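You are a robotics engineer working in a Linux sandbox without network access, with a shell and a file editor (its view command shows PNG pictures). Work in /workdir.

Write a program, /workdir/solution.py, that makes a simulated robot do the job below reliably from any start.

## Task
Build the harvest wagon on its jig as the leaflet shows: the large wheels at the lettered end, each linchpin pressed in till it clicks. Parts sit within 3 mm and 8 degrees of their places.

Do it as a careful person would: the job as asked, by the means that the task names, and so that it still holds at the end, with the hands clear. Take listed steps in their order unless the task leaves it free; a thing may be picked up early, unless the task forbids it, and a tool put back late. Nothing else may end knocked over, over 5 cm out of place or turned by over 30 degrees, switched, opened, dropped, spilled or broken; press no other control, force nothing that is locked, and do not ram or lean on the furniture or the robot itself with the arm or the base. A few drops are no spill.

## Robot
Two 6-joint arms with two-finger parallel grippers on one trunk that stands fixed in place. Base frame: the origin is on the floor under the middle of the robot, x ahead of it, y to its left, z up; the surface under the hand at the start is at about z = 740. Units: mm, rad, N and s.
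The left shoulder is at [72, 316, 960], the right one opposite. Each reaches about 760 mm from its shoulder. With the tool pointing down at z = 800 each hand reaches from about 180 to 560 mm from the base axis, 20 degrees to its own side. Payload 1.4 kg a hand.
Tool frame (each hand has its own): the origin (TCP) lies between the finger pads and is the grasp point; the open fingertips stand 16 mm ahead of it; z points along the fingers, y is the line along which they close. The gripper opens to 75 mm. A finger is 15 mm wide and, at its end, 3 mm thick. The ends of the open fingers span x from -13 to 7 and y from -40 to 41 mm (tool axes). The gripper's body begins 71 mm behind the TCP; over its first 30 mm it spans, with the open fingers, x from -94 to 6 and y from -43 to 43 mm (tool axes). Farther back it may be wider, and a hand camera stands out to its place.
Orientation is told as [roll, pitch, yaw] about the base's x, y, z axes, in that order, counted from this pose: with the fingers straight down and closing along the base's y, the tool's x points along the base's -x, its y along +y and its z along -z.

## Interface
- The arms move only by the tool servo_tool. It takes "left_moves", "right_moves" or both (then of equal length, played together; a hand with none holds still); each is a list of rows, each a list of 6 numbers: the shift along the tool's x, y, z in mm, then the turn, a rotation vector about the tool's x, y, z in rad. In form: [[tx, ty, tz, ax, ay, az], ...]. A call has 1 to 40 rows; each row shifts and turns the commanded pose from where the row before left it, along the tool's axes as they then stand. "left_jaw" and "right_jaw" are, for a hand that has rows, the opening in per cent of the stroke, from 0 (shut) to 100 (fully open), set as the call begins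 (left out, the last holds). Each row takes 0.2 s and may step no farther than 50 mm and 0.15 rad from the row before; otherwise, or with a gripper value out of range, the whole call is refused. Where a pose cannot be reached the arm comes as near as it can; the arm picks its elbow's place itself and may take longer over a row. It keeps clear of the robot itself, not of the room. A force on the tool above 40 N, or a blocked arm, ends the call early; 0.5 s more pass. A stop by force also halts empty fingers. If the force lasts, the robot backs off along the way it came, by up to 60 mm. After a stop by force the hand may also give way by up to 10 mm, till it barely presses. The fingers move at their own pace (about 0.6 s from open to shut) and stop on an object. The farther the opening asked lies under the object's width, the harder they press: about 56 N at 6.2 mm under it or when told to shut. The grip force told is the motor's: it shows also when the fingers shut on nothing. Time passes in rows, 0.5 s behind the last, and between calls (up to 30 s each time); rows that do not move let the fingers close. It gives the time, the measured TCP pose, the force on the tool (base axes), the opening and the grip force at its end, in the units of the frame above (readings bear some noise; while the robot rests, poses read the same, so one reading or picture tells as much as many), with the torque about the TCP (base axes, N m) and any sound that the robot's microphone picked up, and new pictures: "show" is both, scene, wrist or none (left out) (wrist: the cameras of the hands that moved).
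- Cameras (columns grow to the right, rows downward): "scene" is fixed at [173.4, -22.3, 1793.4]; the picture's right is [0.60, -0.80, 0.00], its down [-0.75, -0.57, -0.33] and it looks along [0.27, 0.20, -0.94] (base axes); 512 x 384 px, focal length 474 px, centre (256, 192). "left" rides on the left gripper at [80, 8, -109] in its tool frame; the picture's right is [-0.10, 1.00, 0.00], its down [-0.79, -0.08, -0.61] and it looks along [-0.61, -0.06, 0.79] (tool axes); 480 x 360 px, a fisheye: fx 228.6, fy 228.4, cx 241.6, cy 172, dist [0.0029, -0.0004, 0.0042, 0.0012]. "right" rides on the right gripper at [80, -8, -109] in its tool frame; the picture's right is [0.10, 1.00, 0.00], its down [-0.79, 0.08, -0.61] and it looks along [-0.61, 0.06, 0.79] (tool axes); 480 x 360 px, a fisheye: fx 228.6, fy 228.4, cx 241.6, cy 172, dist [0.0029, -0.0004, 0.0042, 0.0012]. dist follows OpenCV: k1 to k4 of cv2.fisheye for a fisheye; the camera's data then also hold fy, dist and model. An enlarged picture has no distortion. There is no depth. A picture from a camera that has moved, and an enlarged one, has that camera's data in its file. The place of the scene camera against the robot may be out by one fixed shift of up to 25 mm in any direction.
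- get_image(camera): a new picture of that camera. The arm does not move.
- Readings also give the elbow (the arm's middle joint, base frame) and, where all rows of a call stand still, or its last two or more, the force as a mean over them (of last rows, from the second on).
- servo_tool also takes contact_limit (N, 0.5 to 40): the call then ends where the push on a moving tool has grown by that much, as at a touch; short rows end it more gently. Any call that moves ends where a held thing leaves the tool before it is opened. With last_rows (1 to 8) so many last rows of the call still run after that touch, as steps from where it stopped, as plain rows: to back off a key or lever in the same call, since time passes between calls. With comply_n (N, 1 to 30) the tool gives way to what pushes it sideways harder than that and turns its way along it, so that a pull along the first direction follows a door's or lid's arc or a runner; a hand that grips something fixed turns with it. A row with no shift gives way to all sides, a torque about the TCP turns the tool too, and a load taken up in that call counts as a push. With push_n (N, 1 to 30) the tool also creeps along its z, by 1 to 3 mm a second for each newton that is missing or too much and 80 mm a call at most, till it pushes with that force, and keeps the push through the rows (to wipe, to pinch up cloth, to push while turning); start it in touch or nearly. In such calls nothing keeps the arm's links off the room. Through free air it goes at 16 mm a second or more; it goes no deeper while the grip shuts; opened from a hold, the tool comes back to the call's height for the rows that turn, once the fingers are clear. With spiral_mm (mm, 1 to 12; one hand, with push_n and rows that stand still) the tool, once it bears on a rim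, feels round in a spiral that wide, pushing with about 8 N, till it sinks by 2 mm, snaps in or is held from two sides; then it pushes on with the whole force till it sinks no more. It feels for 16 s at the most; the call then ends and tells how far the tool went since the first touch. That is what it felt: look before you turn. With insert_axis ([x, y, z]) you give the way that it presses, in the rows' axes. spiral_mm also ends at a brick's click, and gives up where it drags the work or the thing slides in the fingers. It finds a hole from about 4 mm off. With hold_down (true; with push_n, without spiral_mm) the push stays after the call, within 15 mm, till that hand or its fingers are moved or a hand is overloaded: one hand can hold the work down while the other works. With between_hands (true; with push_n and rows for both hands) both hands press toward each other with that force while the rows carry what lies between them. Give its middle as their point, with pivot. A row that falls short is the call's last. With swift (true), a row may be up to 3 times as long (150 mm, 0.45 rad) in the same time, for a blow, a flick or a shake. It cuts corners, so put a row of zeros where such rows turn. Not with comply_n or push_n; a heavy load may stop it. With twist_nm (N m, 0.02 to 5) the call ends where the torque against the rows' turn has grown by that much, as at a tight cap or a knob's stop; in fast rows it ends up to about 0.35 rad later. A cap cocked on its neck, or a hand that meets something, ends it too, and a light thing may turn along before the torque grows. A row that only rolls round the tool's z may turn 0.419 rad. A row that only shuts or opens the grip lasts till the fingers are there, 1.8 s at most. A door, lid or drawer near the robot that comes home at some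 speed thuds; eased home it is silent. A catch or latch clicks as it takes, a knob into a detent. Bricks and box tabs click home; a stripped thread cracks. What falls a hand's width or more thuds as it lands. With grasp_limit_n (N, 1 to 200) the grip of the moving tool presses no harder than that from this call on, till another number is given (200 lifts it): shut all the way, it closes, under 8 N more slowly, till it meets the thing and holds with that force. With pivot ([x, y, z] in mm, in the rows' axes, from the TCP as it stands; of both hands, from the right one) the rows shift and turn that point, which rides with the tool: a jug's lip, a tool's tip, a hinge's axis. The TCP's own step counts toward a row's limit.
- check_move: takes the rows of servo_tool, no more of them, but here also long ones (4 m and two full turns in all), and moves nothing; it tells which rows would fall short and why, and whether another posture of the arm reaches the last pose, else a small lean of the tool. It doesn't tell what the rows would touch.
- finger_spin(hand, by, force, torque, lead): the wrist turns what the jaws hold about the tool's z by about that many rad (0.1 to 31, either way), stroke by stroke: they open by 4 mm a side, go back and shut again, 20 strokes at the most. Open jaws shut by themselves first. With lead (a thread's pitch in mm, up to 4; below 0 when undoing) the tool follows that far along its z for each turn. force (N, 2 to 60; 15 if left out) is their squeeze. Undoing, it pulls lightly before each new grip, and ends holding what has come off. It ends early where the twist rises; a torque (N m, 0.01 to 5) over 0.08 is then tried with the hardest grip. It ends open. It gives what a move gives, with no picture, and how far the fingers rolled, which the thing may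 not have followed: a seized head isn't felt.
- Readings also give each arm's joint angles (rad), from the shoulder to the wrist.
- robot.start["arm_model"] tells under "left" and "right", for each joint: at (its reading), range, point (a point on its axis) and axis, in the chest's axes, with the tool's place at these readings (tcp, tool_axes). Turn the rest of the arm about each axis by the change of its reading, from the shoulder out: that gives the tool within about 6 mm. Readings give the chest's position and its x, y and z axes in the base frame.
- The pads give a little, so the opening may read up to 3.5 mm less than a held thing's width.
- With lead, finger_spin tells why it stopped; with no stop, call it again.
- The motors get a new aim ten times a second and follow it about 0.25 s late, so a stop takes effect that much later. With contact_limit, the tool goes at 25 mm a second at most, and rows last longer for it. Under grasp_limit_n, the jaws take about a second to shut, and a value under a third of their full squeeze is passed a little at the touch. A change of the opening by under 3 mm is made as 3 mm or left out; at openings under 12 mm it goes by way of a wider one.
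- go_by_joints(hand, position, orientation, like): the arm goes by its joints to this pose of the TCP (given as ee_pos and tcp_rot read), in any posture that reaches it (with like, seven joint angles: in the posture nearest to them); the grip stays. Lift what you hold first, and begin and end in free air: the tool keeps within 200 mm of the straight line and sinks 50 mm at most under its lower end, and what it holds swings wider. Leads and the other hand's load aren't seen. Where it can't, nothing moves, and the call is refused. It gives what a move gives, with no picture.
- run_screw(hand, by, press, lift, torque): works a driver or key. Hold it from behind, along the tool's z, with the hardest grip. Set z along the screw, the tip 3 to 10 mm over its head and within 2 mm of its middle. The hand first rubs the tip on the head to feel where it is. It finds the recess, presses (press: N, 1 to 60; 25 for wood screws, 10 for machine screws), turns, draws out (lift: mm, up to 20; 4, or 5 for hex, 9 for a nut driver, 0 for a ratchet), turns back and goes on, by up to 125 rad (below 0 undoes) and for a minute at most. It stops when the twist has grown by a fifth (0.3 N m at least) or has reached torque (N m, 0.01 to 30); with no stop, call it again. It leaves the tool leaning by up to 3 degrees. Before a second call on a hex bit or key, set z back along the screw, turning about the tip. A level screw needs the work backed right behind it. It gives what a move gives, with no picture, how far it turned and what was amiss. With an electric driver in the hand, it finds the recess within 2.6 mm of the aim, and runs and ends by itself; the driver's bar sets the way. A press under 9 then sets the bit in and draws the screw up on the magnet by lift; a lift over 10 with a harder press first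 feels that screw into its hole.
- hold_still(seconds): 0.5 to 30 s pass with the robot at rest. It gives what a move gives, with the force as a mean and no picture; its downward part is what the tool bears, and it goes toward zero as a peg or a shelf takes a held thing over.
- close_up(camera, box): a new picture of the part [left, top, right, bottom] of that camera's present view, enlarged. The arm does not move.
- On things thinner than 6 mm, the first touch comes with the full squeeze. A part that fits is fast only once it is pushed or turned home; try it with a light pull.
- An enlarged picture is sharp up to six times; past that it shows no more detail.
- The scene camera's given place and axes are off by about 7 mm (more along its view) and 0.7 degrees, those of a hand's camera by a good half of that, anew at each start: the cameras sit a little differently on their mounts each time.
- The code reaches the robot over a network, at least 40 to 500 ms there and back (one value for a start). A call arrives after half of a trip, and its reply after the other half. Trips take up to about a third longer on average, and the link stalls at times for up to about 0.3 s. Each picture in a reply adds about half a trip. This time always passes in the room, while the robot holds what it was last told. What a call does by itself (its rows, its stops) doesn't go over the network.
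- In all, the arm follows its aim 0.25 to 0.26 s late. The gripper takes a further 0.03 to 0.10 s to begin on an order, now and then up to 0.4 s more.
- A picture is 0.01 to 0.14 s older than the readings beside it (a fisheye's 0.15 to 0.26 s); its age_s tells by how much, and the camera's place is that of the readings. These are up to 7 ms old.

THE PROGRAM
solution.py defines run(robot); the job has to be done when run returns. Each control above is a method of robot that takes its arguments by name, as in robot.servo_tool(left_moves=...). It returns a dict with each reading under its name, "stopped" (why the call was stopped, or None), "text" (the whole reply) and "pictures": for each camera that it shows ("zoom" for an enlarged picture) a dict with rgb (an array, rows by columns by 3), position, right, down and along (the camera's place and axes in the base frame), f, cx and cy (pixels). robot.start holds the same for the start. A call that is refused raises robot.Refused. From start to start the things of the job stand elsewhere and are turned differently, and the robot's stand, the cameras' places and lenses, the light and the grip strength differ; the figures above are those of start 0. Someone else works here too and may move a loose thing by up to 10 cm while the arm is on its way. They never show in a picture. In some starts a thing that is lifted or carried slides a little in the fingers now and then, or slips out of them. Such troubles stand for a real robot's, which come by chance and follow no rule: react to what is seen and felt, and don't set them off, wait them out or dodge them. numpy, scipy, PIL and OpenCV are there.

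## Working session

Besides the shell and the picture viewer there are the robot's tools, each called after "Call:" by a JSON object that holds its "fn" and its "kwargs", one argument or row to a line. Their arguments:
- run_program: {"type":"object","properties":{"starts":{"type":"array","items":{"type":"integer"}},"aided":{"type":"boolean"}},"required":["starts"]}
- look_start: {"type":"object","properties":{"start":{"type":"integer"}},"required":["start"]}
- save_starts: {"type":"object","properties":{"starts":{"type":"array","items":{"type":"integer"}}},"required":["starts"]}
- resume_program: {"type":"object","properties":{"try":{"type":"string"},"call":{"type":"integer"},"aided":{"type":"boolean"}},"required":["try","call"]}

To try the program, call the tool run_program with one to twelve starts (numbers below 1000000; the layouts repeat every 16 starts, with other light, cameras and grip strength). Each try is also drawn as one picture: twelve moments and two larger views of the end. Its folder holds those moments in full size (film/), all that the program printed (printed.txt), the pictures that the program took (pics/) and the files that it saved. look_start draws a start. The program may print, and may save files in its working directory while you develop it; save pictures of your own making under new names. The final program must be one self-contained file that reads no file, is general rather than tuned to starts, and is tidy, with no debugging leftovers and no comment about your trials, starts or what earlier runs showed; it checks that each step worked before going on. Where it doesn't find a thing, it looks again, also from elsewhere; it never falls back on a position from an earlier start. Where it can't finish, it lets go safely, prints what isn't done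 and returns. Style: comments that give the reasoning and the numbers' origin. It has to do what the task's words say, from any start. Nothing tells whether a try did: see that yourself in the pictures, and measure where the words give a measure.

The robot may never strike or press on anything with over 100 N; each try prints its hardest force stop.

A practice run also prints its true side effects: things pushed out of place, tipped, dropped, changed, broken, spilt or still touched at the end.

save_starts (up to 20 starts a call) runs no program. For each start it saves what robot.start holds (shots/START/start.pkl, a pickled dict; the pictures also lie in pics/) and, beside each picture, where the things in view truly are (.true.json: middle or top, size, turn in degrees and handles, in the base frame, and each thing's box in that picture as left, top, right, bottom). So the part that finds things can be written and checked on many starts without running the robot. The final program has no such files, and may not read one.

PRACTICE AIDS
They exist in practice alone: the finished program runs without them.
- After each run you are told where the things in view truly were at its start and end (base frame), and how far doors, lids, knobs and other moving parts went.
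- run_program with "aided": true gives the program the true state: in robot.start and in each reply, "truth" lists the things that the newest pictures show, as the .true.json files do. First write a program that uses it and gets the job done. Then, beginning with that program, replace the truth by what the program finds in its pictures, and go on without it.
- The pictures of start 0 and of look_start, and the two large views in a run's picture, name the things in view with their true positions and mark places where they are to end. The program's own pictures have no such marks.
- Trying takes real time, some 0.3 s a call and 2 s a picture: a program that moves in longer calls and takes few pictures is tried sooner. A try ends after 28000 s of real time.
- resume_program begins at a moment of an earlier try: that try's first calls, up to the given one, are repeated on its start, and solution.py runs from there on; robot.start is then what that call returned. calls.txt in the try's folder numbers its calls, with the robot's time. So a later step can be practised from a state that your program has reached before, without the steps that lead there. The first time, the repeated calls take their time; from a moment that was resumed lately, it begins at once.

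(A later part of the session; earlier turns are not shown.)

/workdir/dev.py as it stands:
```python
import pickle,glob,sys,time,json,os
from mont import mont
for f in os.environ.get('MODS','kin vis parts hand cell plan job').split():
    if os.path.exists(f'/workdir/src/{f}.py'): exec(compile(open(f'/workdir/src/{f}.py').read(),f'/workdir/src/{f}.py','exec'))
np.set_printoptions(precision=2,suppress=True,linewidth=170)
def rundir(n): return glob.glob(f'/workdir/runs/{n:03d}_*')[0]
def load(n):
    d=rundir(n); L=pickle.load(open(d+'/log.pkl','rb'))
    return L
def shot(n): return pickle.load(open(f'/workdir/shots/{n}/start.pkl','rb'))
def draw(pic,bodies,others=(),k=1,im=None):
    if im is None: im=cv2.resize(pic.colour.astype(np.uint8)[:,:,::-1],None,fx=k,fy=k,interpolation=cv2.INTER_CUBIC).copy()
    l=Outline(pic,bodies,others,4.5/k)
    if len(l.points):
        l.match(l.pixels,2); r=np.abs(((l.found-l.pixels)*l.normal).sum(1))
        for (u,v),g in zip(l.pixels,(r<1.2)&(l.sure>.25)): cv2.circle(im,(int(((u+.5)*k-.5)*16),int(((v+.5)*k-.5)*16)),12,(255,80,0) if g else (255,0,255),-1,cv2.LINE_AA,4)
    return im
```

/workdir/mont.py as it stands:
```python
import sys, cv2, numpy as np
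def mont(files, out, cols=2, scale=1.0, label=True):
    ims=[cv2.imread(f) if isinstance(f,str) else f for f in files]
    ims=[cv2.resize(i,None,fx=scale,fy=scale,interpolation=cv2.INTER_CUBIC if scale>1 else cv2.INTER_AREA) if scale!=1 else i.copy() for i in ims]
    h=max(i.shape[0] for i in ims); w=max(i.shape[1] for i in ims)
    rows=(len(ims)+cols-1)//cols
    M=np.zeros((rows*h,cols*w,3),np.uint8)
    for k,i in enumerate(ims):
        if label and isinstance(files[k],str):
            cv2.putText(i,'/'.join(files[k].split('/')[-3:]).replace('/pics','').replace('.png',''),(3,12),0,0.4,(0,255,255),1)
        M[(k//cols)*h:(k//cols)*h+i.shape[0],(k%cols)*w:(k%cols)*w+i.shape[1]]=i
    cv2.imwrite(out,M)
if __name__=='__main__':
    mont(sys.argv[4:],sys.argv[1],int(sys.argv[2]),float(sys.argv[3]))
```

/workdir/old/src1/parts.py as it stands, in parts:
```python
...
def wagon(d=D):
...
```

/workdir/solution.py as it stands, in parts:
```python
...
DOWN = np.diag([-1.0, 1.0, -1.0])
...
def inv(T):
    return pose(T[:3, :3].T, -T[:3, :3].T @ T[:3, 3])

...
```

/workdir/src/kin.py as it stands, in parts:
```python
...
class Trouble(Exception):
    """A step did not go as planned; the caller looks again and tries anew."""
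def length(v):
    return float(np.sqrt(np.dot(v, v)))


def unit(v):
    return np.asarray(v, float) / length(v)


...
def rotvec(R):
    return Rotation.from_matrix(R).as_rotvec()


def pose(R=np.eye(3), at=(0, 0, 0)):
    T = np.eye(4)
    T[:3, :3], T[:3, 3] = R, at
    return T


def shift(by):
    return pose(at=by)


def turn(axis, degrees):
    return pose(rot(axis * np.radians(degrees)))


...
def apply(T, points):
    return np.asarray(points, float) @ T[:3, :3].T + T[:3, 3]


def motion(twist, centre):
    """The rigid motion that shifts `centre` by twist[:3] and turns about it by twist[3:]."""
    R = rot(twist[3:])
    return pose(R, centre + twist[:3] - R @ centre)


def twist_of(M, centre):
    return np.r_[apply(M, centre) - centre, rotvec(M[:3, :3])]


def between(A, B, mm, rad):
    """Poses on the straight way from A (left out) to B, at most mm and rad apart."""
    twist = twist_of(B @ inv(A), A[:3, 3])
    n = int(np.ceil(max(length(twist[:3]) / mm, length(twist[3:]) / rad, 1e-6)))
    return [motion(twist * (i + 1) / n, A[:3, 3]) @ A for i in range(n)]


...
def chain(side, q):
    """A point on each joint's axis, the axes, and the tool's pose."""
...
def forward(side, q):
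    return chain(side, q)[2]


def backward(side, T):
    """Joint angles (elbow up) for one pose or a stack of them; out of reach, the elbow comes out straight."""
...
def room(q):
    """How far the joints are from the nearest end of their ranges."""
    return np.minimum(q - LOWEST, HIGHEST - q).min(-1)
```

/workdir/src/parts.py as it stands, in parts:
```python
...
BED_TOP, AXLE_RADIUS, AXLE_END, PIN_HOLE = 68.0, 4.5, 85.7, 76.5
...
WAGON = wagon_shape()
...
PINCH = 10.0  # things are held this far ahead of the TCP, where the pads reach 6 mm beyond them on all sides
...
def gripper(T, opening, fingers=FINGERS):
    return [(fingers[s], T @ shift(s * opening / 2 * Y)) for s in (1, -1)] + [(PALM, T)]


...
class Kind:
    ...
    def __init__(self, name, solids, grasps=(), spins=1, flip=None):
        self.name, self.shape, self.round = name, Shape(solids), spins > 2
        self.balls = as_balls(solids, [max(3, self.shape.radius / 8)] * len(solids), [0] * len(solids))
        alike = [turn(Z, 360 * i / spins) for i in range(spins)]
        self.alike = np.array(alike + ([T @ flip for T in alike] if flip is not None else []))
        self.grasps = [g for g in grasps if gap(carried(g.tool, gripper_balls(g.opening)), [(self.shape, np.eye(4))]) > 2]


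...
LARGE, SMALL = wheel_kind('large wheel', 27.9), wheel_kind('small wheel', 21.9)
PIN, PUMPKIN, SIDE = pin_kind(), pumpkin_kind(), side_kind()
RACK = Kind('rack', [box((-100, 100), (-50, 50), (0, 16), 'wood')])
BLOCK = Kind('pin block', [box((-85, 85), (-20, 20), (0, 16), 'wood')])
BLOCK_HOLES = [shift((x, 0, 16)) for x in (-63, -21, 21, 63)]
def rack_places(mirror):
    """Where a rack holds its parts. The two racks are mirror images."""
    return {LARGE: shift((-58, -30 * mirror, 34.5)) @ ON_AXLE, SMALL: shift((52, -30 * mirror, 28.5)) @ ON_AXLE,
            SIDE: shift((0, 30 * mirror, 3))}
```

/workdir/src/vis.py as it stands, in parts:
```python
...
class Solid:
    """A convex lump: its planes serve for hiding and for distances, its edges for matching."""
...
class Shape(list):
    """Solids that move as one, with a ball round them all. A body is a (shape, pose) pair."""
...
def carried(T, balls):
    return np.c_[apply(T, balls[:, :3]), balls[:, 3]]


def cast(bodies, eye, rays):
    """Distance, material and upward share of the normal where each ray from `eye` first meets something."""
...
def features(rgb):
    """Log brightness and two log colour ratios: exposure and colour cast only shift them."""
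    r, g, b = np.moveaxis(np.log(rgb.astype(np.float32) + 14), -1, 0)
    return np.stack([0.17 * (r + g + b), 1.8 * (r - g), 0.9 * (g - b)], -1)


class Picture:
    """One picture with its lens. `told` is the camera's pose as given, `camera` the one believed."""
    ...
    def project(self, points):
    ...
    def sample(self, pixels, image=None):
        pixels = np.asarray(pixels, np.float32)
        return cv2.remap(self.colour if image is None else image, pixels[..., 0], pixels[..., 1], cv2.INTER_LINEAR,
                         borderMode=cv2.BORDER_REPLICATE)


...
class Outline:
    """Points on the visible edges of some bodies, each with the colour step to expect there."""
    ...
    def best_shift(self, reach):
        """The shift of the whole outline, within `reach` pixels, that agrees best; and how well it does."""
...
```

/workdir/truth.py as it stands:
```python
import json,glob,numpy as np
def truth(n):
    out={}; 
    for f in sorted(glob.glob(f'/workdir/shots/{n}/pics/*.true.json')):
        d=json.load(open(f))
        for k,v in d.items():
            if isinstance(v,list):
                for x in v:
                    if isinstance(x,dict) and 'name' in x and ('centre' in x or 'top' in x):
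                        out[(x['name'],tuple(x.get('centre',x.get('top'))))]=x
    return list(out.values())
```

View /workdir/v/a.png

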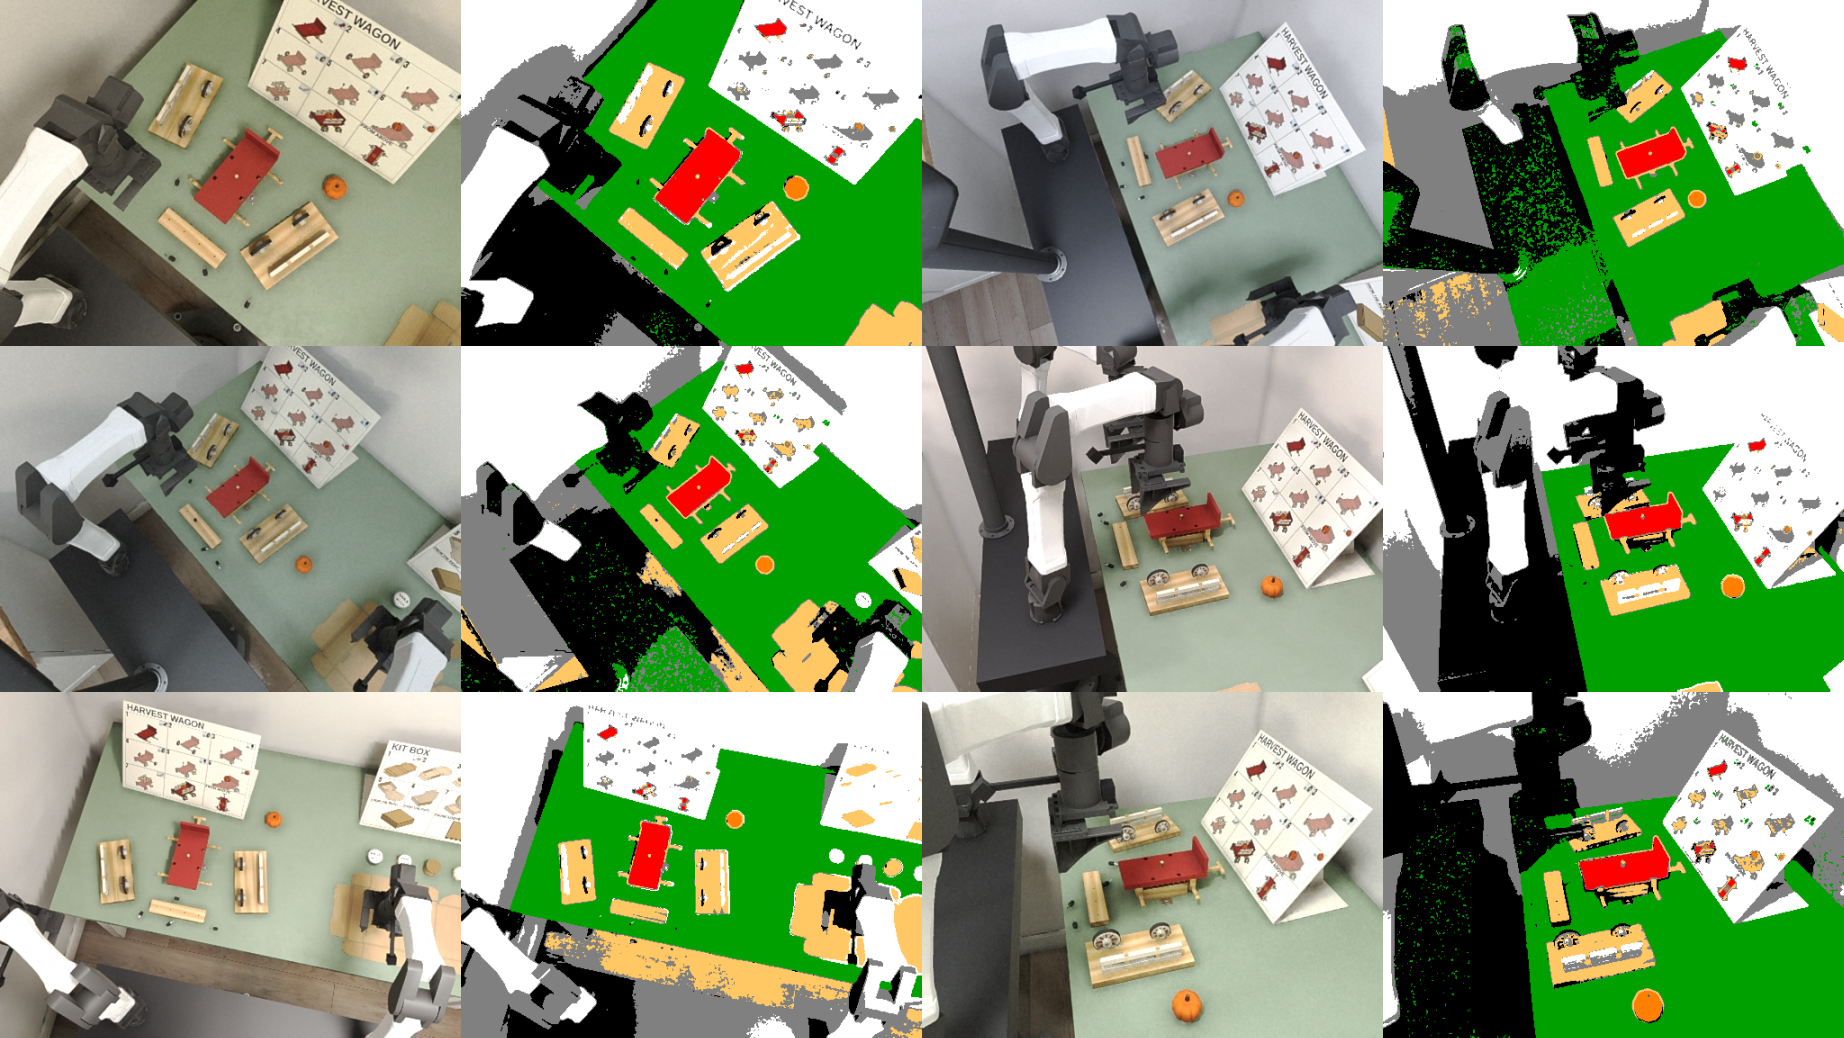

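```bash
cd /workdir && sed -i 's/\[(self.shape, np.eye(4))\]) > 2\]/[(self.shape, np.eye(4))]) > 1.5]/' src/parts.py && cat > src/hand.py <<'E'


# ---------------------------------------------------------------------------------------------------- the arms

STIFFNESS = np.array([80, 80, 80, 10, 10, 10.0])      # N m/rad, from the joints' lag when pressing on the table
DITHER = np.array([6, 11, 10, 10, 8, 8]) / 1000       # rad; a little more than the lag that friction leaves
HAND_MASS_CENTRE = np.array([-44.0, 0, -90])


class Shot:
    """A new picture from a camera, and enlargements of it for as long as nothing moves."""

    def __init__(self, robot, name, camera):
        self.robot, self.name = robot, name
        self.wide = Picture(robot.get_image(camera=name)['pictures'][name], camera)

    def zoom(self, point, size):
        """An enlarged picture, `size` mm across at that point; beyond six times it would show no more."""
        wide = self.wide
        width = np.clip(size * wide.scale(point), wide.size[0] / 6, 240)
        half = np.array([width, width if wide.fisheye else 0.75 * width]) / 2
        middle = np.clip(wide.project(point)[0], half, wide.size - half)
        reply = self.robot.close_up(camera=self.name, box=[int(v) for v in np.r_[middle - half, middle + half]])
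        return Picture(reply['pictures']['zoom'], wide.camera)


class Hand:
    """One arm with its gripper and camera. `q` are the joints as read, `tool` is where the TCP truly is."""

    def __init__(self, cell, side):
        self.cell, self.robot, self.side = cell, cell.robot, side
        self.errors = np.zeros((2, 6))   # each joint's offset, and its sag for a metre of the hand's lever
        self.held = self.grip = None     # the thing in the fingers and its pose in the tool's frame
        self.read(self.robot.start)
        self.aim, self.lead = self.q, np.zeros(6)
        self.mount = inv(forward(side, self.q)) @ Picture(self.robot.start['pictures'][side]).told

    def read(self, reply):
        def value(name):
            return reply[f'{self.side}_{name}']

        R = Rotation.from_euler('xyz', value('tcp_rot')).as_matrix() @ DOWN
        self.q = backward(self.side, pose(R, value('ee_pos')))
        self.opening, self.force = value('opening'), np.array(value('ft_force'))

    # ---- where it is

    def levers(self, q):
        points, axes, T = chain(self.side, q)
        return (np.cross(apply(T, HAND_MASS_CENTRE) - points, -Z) * axes).sum(1) / 1000

    def bend(self, q):
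        """By how much the true joint angles differ from the readings q."""
        return self.errors[0] + self.errors[1] * self.levers(q)

    def tool_at(self, q):
        return self.cell.base @ forward(self.side, q + self.bend(q))

    @property
    def tool(self):
        return self.tool_at(self.q)

    def joints_for(self, T):
        """The readings at which the tool truly has this pose. For a stack of poses the sag is taken as it is now."""
        q = backward(self.side, inv(self.cell.base) @ T)
        return q - self.bend(q - self.errors[0] if q.ndim == 1 else self.q)

    def jacobian(self, q, centre):
        """The twist about `centre` for a radian of each joint."""
        points, axes, _ = chain(self.side, q)
        return np.c_[np.cross(axes, centre - points), axes].T

    def link_balls(self, q):
        points, axes, _ = chain(self.side, q + self.bend(self.q))
        motor = points[4] - 70 * axes[4] * SENSE[self.side][4]   # the roll motor sticks out ahead of the wrist
        centres = np.vstack([np.linspace(points[2], points[3], 8), np.linspace(points[4], motor, 3)])
        return carried(self.cell.base, np.insert(centres, 3, 42, 1))

    def bodies(self):
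        return gripper(self.tool, self.opening)

    def shot(self):
        return Shot(self.robot, self.side, self.tool @ self.mount)

    def hold(self, thing):
        self.held, self.grip = thing, inv(self.tool) @ thing.pose

    # ---- how it moves

    def play(self, aims, opening=None, **options):
        """Sends the joints' aims as rows of servo_tool. Gives the reply; a stop or a shortfall is Trouble."""
        rows, A = [], forward(self.side, self.aim)
        for q in aims:
            for B in between(A, forward(self.side, q), 49, 0.149):   # a row's limits are 50 mm and 0.15 rad
                step = inv(A) @ B
                rows.append([float(v) for v in np.r_[step[:3, 3], rotvec(step[:3, :3])]])
                A = B
        if opening is not None:
            options[f'{self.side}_jaw'] = float(np.clip(opening / 0.75, 0, 100))
        for i in range(0, len(rows), 40):
            reply = self.robot.servo_tool(**{f'{self.side}_moves': rows[i:i + 40]}, **options)
            self.cell.read(reply)
            if reply['stopped'] or 'out of reach' in reply['text']:
                self.aim, self.lead = self.q, np.zeros(6)
                raise Trouble(f"the {self.side} arm stopped: {reply['stopped'] or 'out of reach'}")
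        self.aim = aims[-1]
        return reply

    def jaws(self, opening, **options):
        """Three still rows give the fingers their 0.6 s."""
        return self.play([self.aim] * 3, opening, **options)

    def follow(self, joints, opening=None):
        """Goes through these readings in turn, at about 200 mm/s."""
        aims = [self.aim]
        for q in joints:
            start, goal = aims[-1], q + self.lead
            way = length(forward(self.side, goal)[:3, 3] - forward(self.side, start)[:3, 3])
            aims += list(np.linspace(start, goal, int(max(way / 35, np.abs(goal - start).max() / 0.11)) + 2)[1:])
        self.play(aims[1:], opening)

    def line(self, poses, step):
        """The aims for straight ways through these poses, `step` mm a row."""
        way = [self.tool]
        for T in poses:
            way += between(way[-1], T, step, step / 100)
        joints = [self.joints_for(T) for T in way[1:]]
        if room(np.array(joints)).min() < -0.05:
            raise Trouble(f'the {self.side} arm cannot reach that far')
        return [q + self.lead for q in joints]

    def glide(self, *poses, step=10, opening=None):
        return self.play(self.line(poses, step), opening)

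    def settle(self, *poses, within=0.6, tries=3):
        """Goes to the last pose as exactly as the readings allow.

        Friction lets the joints stick up to 10 mrad short. A fading shake of the aim leaves each in the middle of
        that band; what is still missing then is added to the aim's lead.
        """
        T = poses[-1]
        aims = self.line(poses, 10)
        goal = self.joints_for(T)
        for n in range(tries):
            shake = [goal + self.lead + DITHER * (1 + 0.25 * n) * (1 - i / 8) * (-1) ** i for i in range(9)]
            self.play(aims + shake)
            aims = []
            self.lead = np.clip(self.lead + 0.8 * (goal - self.q), -0.04, 0.04)
            if length(apply(self.tool, PINCH * Z) - apply(T, PINCH * Z)) < within:
                break

    def press(self, point, force):
        """Bears on `point` with this force vector: each joint's aim leads by just the torque that it takes.

        Shifting the aim straight ahead instead would twist the soft wrist as well. Gives the reply.
        """
        torque = force @ self.jacobian(self.q, point)[:3] / 1000
        goal = self.q + self.lead + torque / STIFFNESS
        return self.play(list(np.linspace(self.aim, goal, int(np.abs(goal - self.aim).max() / 0.04) + 2)[1:]))
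E
cat > src/cell.py <<'E'


# ---------------------------------------------------------------------------------------- what is on the table

NEEDED = {RACK: 2, BLOCK: 1, LARGE: 2, SMALL: 2, SIDE: 2, PUMPKIN: 1, PIN: 4}
RESTING = np.array([8, 8, 1.5, 0.02, 0.02, 0.15])   # how far a thing that rests on something may be off its guess
CABINET = Shape([box((-100, 160), (-600, 600), (0, 960))])   # what the arms stand on


class Thing:
    def __init__(self, kind, T):
        self.kind, self.pose, self.mounted = kind, T, False

    @property
    def body(self):
        return self.kind.shape, self.pose

    @property
    def centre(self):
        return apply(self.pose, self.kind.shape.centre)


class TopView:
    """A picture laid flat on the plane `height` above the table and sorted by colour, against the table's green."""
    CELL = 2.5
    GRID = np.stack(np.meshgrid(np.arange(160, 1000, CELL), np.arange(-650, 750, CELL), indexing='ij'), -1)

    def __init__(self, picture, height):
        points = np.insert(self.GRID, 2, TABLE + height, 2)
        pixels = picture.project(points.reshape(-1, 3)).reshape(self.GRID.shape)
        seen = picture.inside(pixels)
        F = features(picture.sample(pixels))
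        green = seen & (F[..., 2] / 0.9 - F[..., 1] / 1.8 > 0.1) & (F[..., 1] < 0.05)
        light, warm, yellow = np.moveaxis(F - (np.median(F[green], 0) if green.any() else features(RGB[0])), -1, 0)
        # The bounds lie between the materials' values in features().
        self.table = seen & (np.abs(warm) < 0.13) & (light > -0.3)
        self.red = seen & (warm > 1.1) & (yellow < 0.1)
        self.orange = seen & (warm > 0.9) & (yellow > 0.3)
        self.wood = seen & (warm > 0.25) & (warm < 1.0) & (yellow > -0.03) & (light > -0.2)
        self.white = seen & (warm > 0.1) & (warm < 0.5) & (yellow < 0) & (light > 0.05)
        # Black things are told from shadows by being darker than all round them, within a wheel's width.
        around = cv2.morphologyEx(light, cv2.MORPH_CLOSE, np.ones((9, 9), np.uint8))
        self.black = seen & (around - light > 0.16) & (light < -0.12) & (warm < 0.8)

    def blobs(self, mask, least, most):
        """The points of each patch of that area (mm²), the largest first."""
        _, labels, stats, _ = cv2.connectedComponentsWithStats(mask.astype(np.uint8))
        area = stats[:, cv2.CC_STAT_AREA] * self.CELL ** 2
        return [self.GRID[labels == i] for i in np.argsort(-area) if i and least < area[i] < most]

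    def slabs(self, mask, size, most):
        """Poses on the table of the oblongs of this size that the mask fills best and the table borders."""
        image = mask.astype(np.float32) - self.table
        k = np.arange(-48, 49) * self.CELL
        offsets = np.stack(np.meshgrid(k, k, indexing='ij'), -1)
        scores, yaws = [], np.arange(0, 180, 6)
        for yaw in yaws:
            outside = (np.abs(offsets @ turn(Z, yaw)[:2, :2]) - np.array(size) / 2).max(-1)
            inner, border = outside < 0, (outside > 2) & (outside < 12)
            scores.append(cv2.filter2D(image, -1, (inner / inner.sum() - border / border.sum()).astype(np.float32)))
        best, score, found = np.argmax(scores, 0), np.max(scores, 0), []
        while len(found) < most and score.max() > 0.8:   # of a possible 2
            i = np.unravel_index(score.argmax(), score.shape)
            found.append(shift((*self.GRID[i], TABLE)) @ turn(Z, yaws[best[i]]))
            score[np.linalg.norm(self.GRID - self.GRID[i], axis=-1) < 70] = 0
        return found


class Cell:
    """The wagon, the things round it and the two hands, in a world frame that the wagon fixes."""

    def __init__(self, robot):
        self.robot, self.things, self.sightings, self.heard = robot, [], [], ''
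        self.base = np.eye(4)   # the robot's base frame in the world
        self.wagon = self.scene_camera = self.leaflet = None
        self.hands = [Hand(self, 'left'), Hand(self, 'right')]

    def read(self, reply):
        for hand in self.hands:
            hand.read(reply)
            if hand.held:
                hand.held.pose = hand.tool @ hand.grip

    def other(self, hand):
        return self.hands[hand is self.hands[0]]

    def all_of(self, kind):
        return [thing for thing in self.things if thing.kind is kind]

    def missing(self):
        return [kind for kind, number in NEEDED.items() if len(self.all_of(kind)) < number]

    def bodies(self, *without):
        return ([thing.body for thing in self.things if thing not in without]
                + [(WAGON, self.wagon)] * (self.wagon is not None and WAGON not in without))

    def scenery(self, *without):
        """All that may hide an edge or lie behind it."""
        return self.bodies(*without) + [body for hand in self.hands for body in hand.bodies()]

    def surroundings(self):
        """What the arms keep away from, besides the job's own things.

        The table ends about 370 mm left of the wagon and a wall follows. To the right of the job's things lies
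        other work: it is low near the robot, and a leaflet stands farther back.
        """
        y = self.wagon[1, 3]
        right = min([y - 330] + [thing.centre[1] - 60 for thing in self.things]) - 90
        room_ = Shape([box((0, 1500), (-1500, 1500), (0, TABLE)), box((-500, 1500), (y + 480, 1500), (0, 2000)),
                       box((180, 1500), (-1500, right), (0, TABLE + 90)), box((560, 1500), (-1500, right), (0, 1100))])
        return [(room_, np.eye(4)), (CABINET, self.base)] + [(self.leaflet, np.eye(4))] * (self.leaflet is not None)

    # ---- calibration

    def sight_wagon(self, picture, spread, search):
        """Fits the wagon to a picture. The camera's pose is corrected by it if it was seen well."""
        centre = apply(self.wagon, 50 * Z)
        fit = Fit([picture], [(WAGON, self.wagon)], self.scenery(WAGON), centre, spread, search=search,
                  rounds=(8, 6, 4, 3, 1.5) if search > 10 else (4, 2.5, 1.5))
        if fit.agreement < 0.55 or fit.count < 80:
            return None
        picture.camera = inv(fit.motion) @ picture.camera
        return fit

    def calibrate(self, hand=None, picture=None, fit=None):
        """Least squares for the base's pose and the joints' errors, from all the camera poses that the wagon gave."""
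        if hand:
            # Backlash and bending that the model lacks leave about 0.8 mm and 0.2 degrees.
            noise = fit.covariance + np.diag([0.8 ** 2] * 3 + [0.0035 ** 2] * 3)
            self.sightings.append((hand, hand.q, picture.camera, np.linalg.inv(noise)))
        centre = apply(self.wagon, 50 * Z)
        prior = np.r_[30, 30, 8, 0.004, 0.004, 0.04, np.tile([0.04] * 6 + [1e-4, 0.04, 0.04, 0.08, 0.08, 1e-4], 2)]
        for _ in range(2):
            x = np.concatenate([twist_of(self.base, centre)] + [h.errors.ravel() for h in self.hands])
            normal, pull = np.diag(prior ** -2), -x / prior ** 2
            for h, q, camera, weight in self.sightings:
                J, arm = np.zeros((6, 30)), h.jacobian(q + h.bend(q), apply(inv(self.base), centre))
                first = 6 + 12 * self.hands.index(h)
                J[:, :6], J[:, first:first + 12] = np.eye(6), np.c_[arm, arm * h.levers(q)]
                normal += J.T @ weight @ J
                pull += J.T @ weight @ twist_of(camera @ inv(h.tool_at(q) @ h.mount), centre)
            x += np.linalg.solve(normal, pull)
            self.base = motion(x[:6], centre)
            for h, errors in zip(self.hands, x[6:].reshape(2, 2, 6)):
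                h.errors = errors
        for h in self.hands:
            if h.held:
                h.held.pose = h.tool @ h.grip

    # ---- finding things

    def find_wagon(self, picture):
        view = TopView(picture, BED_TOP)
        best = None
        for slab, yaw in itertools.product(view.slabs(view.red, (190, 90), 2), (0, 180)):
            T = slab @ turn(Z, yaw)
            fit = Fit([picture], [(WAGON, T)], self.scenery(), T[:3, 3], (20, 20, 5, 0.02, 0.02, 0.1), search=20)
            if fit.agreement > 0.5 and fit.count > (best[0] if best else 50):
                best = fit.count, fit.motion @ T
        if best:
            T = best[1]
            self.wagon = shift((*T[:2, 3], TABLE)) @ turn(Z, np.degrees(np.arctan2(T[1, 0], T[0, 0])))

    def best_of(self, kind, guesses, pictures, search, without=()):
        """The guess that fits best after fitting, with its fit; None if no guess is borne out."""
        others, picture, ranked = self.scenery(*without), pictures[-1], []
        for T in guesses:
            scale = picture.scale(T[:3, 3])
            line = Outline(picture, [(kind.shape, T)], others, np.clip(kind.shape.radius * scale / 10, 1.5, 6))
            if len(line.points) > 8:
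                ranked.append((line.best_shift(max(search * scale, 2))[1] if len(guesses) > 3 else 1, len(ranked), T))
        best = None
        for _, _, T in sorted(ranked, reverse=True)[:3]:
            spread = RESTING * (1, 1, 1, 1, 1, 2 if len(guesses) > 3 else 1)
            fit = Fit(pictures, [(kind.shape, T)], others, apply(T, kind.shape.centre), spread, search=search,
                      rounds=(6, 4, 3, 1.5))
            if fit.agreement > 0.55 and fit.count >= 15 and (not best or fit.agreement > best[1].agreement):
                best = fit.motion @ T, fit
        return best

    def adopt(self, kind, guesses, pictures, search):
        """Adds a thing of this kind if one is missing and the pictures show one near a guess."""
        found = kind in self.missing() and self.best_of(kind, guesses, pictures, search)
        if found:
            thing = Thing(kind, found[0])
            if all(length(thing.centre - known.centre) > 9 + 0.5 * kind.shape.radius for known in self.all_of(kind)):
                self.things.append(thing)
                return thing

    def survey(self, shot):
        """Seeks whatever is missing. Colours suggest the places; a model's fit to an enlargement decides."""
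        wide = shot.wide
        eye = wide.camera[:3, 3]
        if {RACK, BLOCK} & set(self.missing()):
            view = TopView(wide, 16)
            for kind, size in ((RACK, (200, 100)), (BLOCK, (170, 40))):
                for T in view.slabs(view.wood | view.white if kind is RACK else view.wood, size, NEEDED[kind] + 1):
                    self.adopt(kind, [T], [wide], 10)
        for rack in self.all_of(RACK):
            self.fill_rack(rack, shot)
        if PUMPKIN in self.missing():
            view = TopView(wide, 21)
            for blob in view.blobs(view.orange, 1000, 6000):
                T = shift((*blob.mean(0), TABLE))
                self.adopt(PUMPKIN, [T], [shot.zoom(T[:3, 3] + 25 * Z, 110)], 10)
        if PIN in self.missing():
            view = TopView(wide, 6)
            for blob in view.blobs(view.black, 50, 600):
                at = np.r_[blob.mean(0), TABLE + 5.5]
                behind = cast(self.scenery(*self.all_of(BLOCK)), eye, unit(at - eye)[None])[1][0]
                if PIN in self.missing() and behind == MATERIAL['table'] and self.near_job(at):
                    guesses = [shift(at) @ turn(Z, yaw) @ turn(Y, -90) @ shift(-7.5 * Z) for yaw in range(0, 360, 30)]
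                    guesses += [T for block in self.all_of(BLOCK) for T in block.pose @ BLOCK_HOLES
                                if length(np.cross(apply(T, 7.5 * Z) - eye, unit(at - eye))) < 12]
                    self.adopt(PIN, guesses, [shot.zoom(at, 60)], 6)

    def near_job(self, point):
        """The kit is laid out round the wagon; dark spots elsewhere belong to the floor, the robot or other work."""
        x, y, _ = point - self.wagon[:3, 3]
        return -270 < x < 300 and -480 < y < 380

    def fill_rack(self, rack, shot):
        """Looks for wheels and a stake side in a rack, whichever way round it stands."""
        if {LARGE, SMALL, SIDE} & set(self.missing()) and shot.wide.inside(shot.wide.project(rack.centre))[0]:
            inside = [thing.kind for thing in self.things if length(thing.centre - rack.centre) < 90]
            absent = [kind for kind in (SIDE, LARGE, SMALL) if kind not in inside and kind in self.missing()]
            pictures = [shot.zoom(rack.centre + 20 * Z, 270)] if absent else []
            for kind in absent:
                self.adopt(kind, [rack.pose @ turn(Z, yaw) @ rack_places(mirror)[kind]
                                  for yaw in (0, 180) for mirror in (1, -1)], pictures, 3)

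    def find_leaflet(self, picture):
        """The white patch beyond the wagon's tongue. It leans back, so a prism on that patch holds it."""
        view = TopView(picture, 0)
        x, y = np.moveaxis(view.GRID - self.wagon[:2, 3], -1, 0)
        for blob in view.blobs(view.white & (x > 155) & (x < 420) & (np.abs(y) < 330), 5000, np.inf)[:1]:
            corners = blob[ConvexHull(blob).vertices]
            self.leaflet = Shape([Solid([(*corner, z) for corner in corners for z in (TABLE, TABLE + 330)])])
E
cat > t1.py <<'E'
from dev import *
from truth import truth
class R:
    def __init__(s,n): s.start=shot(n)
class S:
    def __init__(s,p): s.wide=p
    def zoom(s,*a): return s.wide
ims=[]; out={}
for n in range(16):
    t=time.time(); c=Cell(R(n)); p=Picture(c.robot.start['pictures']['scene']); c.find_wagon(p)
    if c.wagon is None: print(n,'no wagon'); continue
    f=c.sight_wagon(p,(10,10,15,.01,.01,.01),3); c.survey(S(p)); c.find_leaflet(p)
    print(n,c.wagon[:2,3],np.degrees(rotvec(c.wagon[:3,:3]))[2].round(1),f and (round(f.agreement,2),f.count),{k.name:len(c.all_of(k)) for k in c.missing()},c.leaflet is not None and c.leaflet[0].corners.min(0),round(time.time()-t,1))
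    ims.append(draw(p,c.bodies(),k=1.5))
    out[n]=(c.wagon,[(t.kind.name,t.pose) for t in c.things],c.leaflet[0].corners if c.leaflet else None)
pickle.dump(out,open('v/layouts.pkl','wb'))
mont([ims[i] for i in (0,2,4,6,8,10)],'v/a.png',3,.8)
E
python t1.py
```

```text
0 [491.83 171.19] -0.1 (np.float64(0.9), 116) {} [ 670.  -142.5  740. ] 3.6
1 [490.05 217.66] 0.6 (np.float64(0.95), 158) {} [705.  -82.5 740. ] 3.3
2 [438.31 175.17] 0.2 (np.float64(0.93), 100) {} [655.  -32.5 740. ] 2.9
3 [473.48 189.  ] -0.5 (np.float64(0.98), 139) {} [677.5  15.  740. ] 3.0
4 [496.89 280.73] 0.2 (np.float64(0.91), 97) {'linchpin': 2} [727.5 115.  740. ] 2.2
5 [532.17 181.15] 0.2 (np.float64(0.96), 147) {} [792.5 -17.5 740. ] 2.6
6 [435.3  -35.11] 0.9 None {'rack': 1, 'large wheel': 1, 'small wheel': 1, 'stake side': 1} [ 687.5 -292.5  740. ] 2.7
7 [496.66 211.81] 0.3 (np.float64(0.93), 104) {} [730. 125. 740.] 3.7
8 [554.82 295.52] 0.4 (np.float64(0.96), 97) {} [745.  147.5 740. ] 3.7
9 [490.28  69.83] 0.2 (np.float64(0.92), 96) {} [ 732.5 -235.   740. ] 2.7
10 [462.03 126.25] 0.0 (np.float64(0.75), 99) {'large wheel': 1, 'small wheel': 1} [650.  -42.5 740. ] 2.2
11 [530.29 145.43] 0.1 (np.float64(0.86), 102) {} [765.  -67.5 740. ] 3.3
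12 [442.56  -3.53] -0.3 (np.float64(0.74), 98) {'rack': 1, 'large wheel': 1, 'small wheel': 1, 'stake side': 1} [ 662.5 -225.   740. ] 3.4
13 [424.87  70.68] 0.4 (np.float64(0.97), 126) {} [610.  -52.5 740. ] 3.2
14 [582.42 182.01] 0.7 (np.float64(0.97), 97) {'linchpin': 3} [802.5 -57.5 740. ] 4.7
15 [415.93 181.29] 0.5 (np.float64(0.96), 135) {} [620.    2.5 740. ] 2.9
```

```bash
cd /workdir; ls -la . src; wc -l src/*.py
```

```text
.:
total 80
drwxr-xr-x  9 agent agent 4096 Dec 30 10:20 .
drwxr-xr-x 22 root  root  4096 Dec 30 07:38 ..
-rw-r--r--  1 agent agent 2739 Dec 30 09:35 ba.py
-rw-r--r--  1 agent agent 1036 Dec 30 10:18 dev.py
-rw-r--r--  1 agent agent 2920 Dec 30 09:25 exp_head.py
-rw-r--r--  1 agent agent  493 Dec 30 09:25 lm.py
-rw-r--r--  1 agent agent  845 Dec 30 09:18 mont.py
drwxr-xr-x  3 agent agent 4096 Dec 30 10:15 old
drwxr-xr-x  2 agent agent 4096 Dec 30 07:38 pics
drwxr-xr-x  9 agent agent 4096 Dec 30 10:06 runs
drwxr-xr-x 18 agent agent 4096 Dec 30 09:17 shots
-rw-r--r--  1 agent agent 8687 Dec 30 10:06 solution.py
drwxr-xr-x  2 agent agent 4096 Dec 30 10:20 src
drwxr-xr-x  3 agent agent 4096 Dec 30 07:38 start0
-rw-r--r--  1 agent agent  913 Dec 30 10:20 t1.py
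-rw-r--r--  1 agent agent  452 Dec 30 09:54 truth.py
drwxr-xr-x  2 agent agent 4096 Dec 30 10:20 v

src:
total 64
drwxr-xr-x 2 agent agent  4096 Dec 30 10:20 .
drwxr-xr-x 9 agent agent  4096 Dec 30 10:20 ..
-rw-r--r-- 1 agent agent 12987 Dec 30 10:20 cell.py
-rw-r--r-- 1 agent agent  7348 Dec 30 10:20 hand.py
-rw-r--r-- 1 agent agent  5508 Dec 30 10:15 kin.py
-rw-r--r-- 1 agent agent  8119 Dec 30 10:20 parts.py
-rw-r--r-- 1 agent agent 15591 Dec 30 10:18 vis.py
  238 src/cell.py
  159 src/hand.py
  148 src/kin.py
  138 src/parts.py
  291 src/vis.py
  974 total
```

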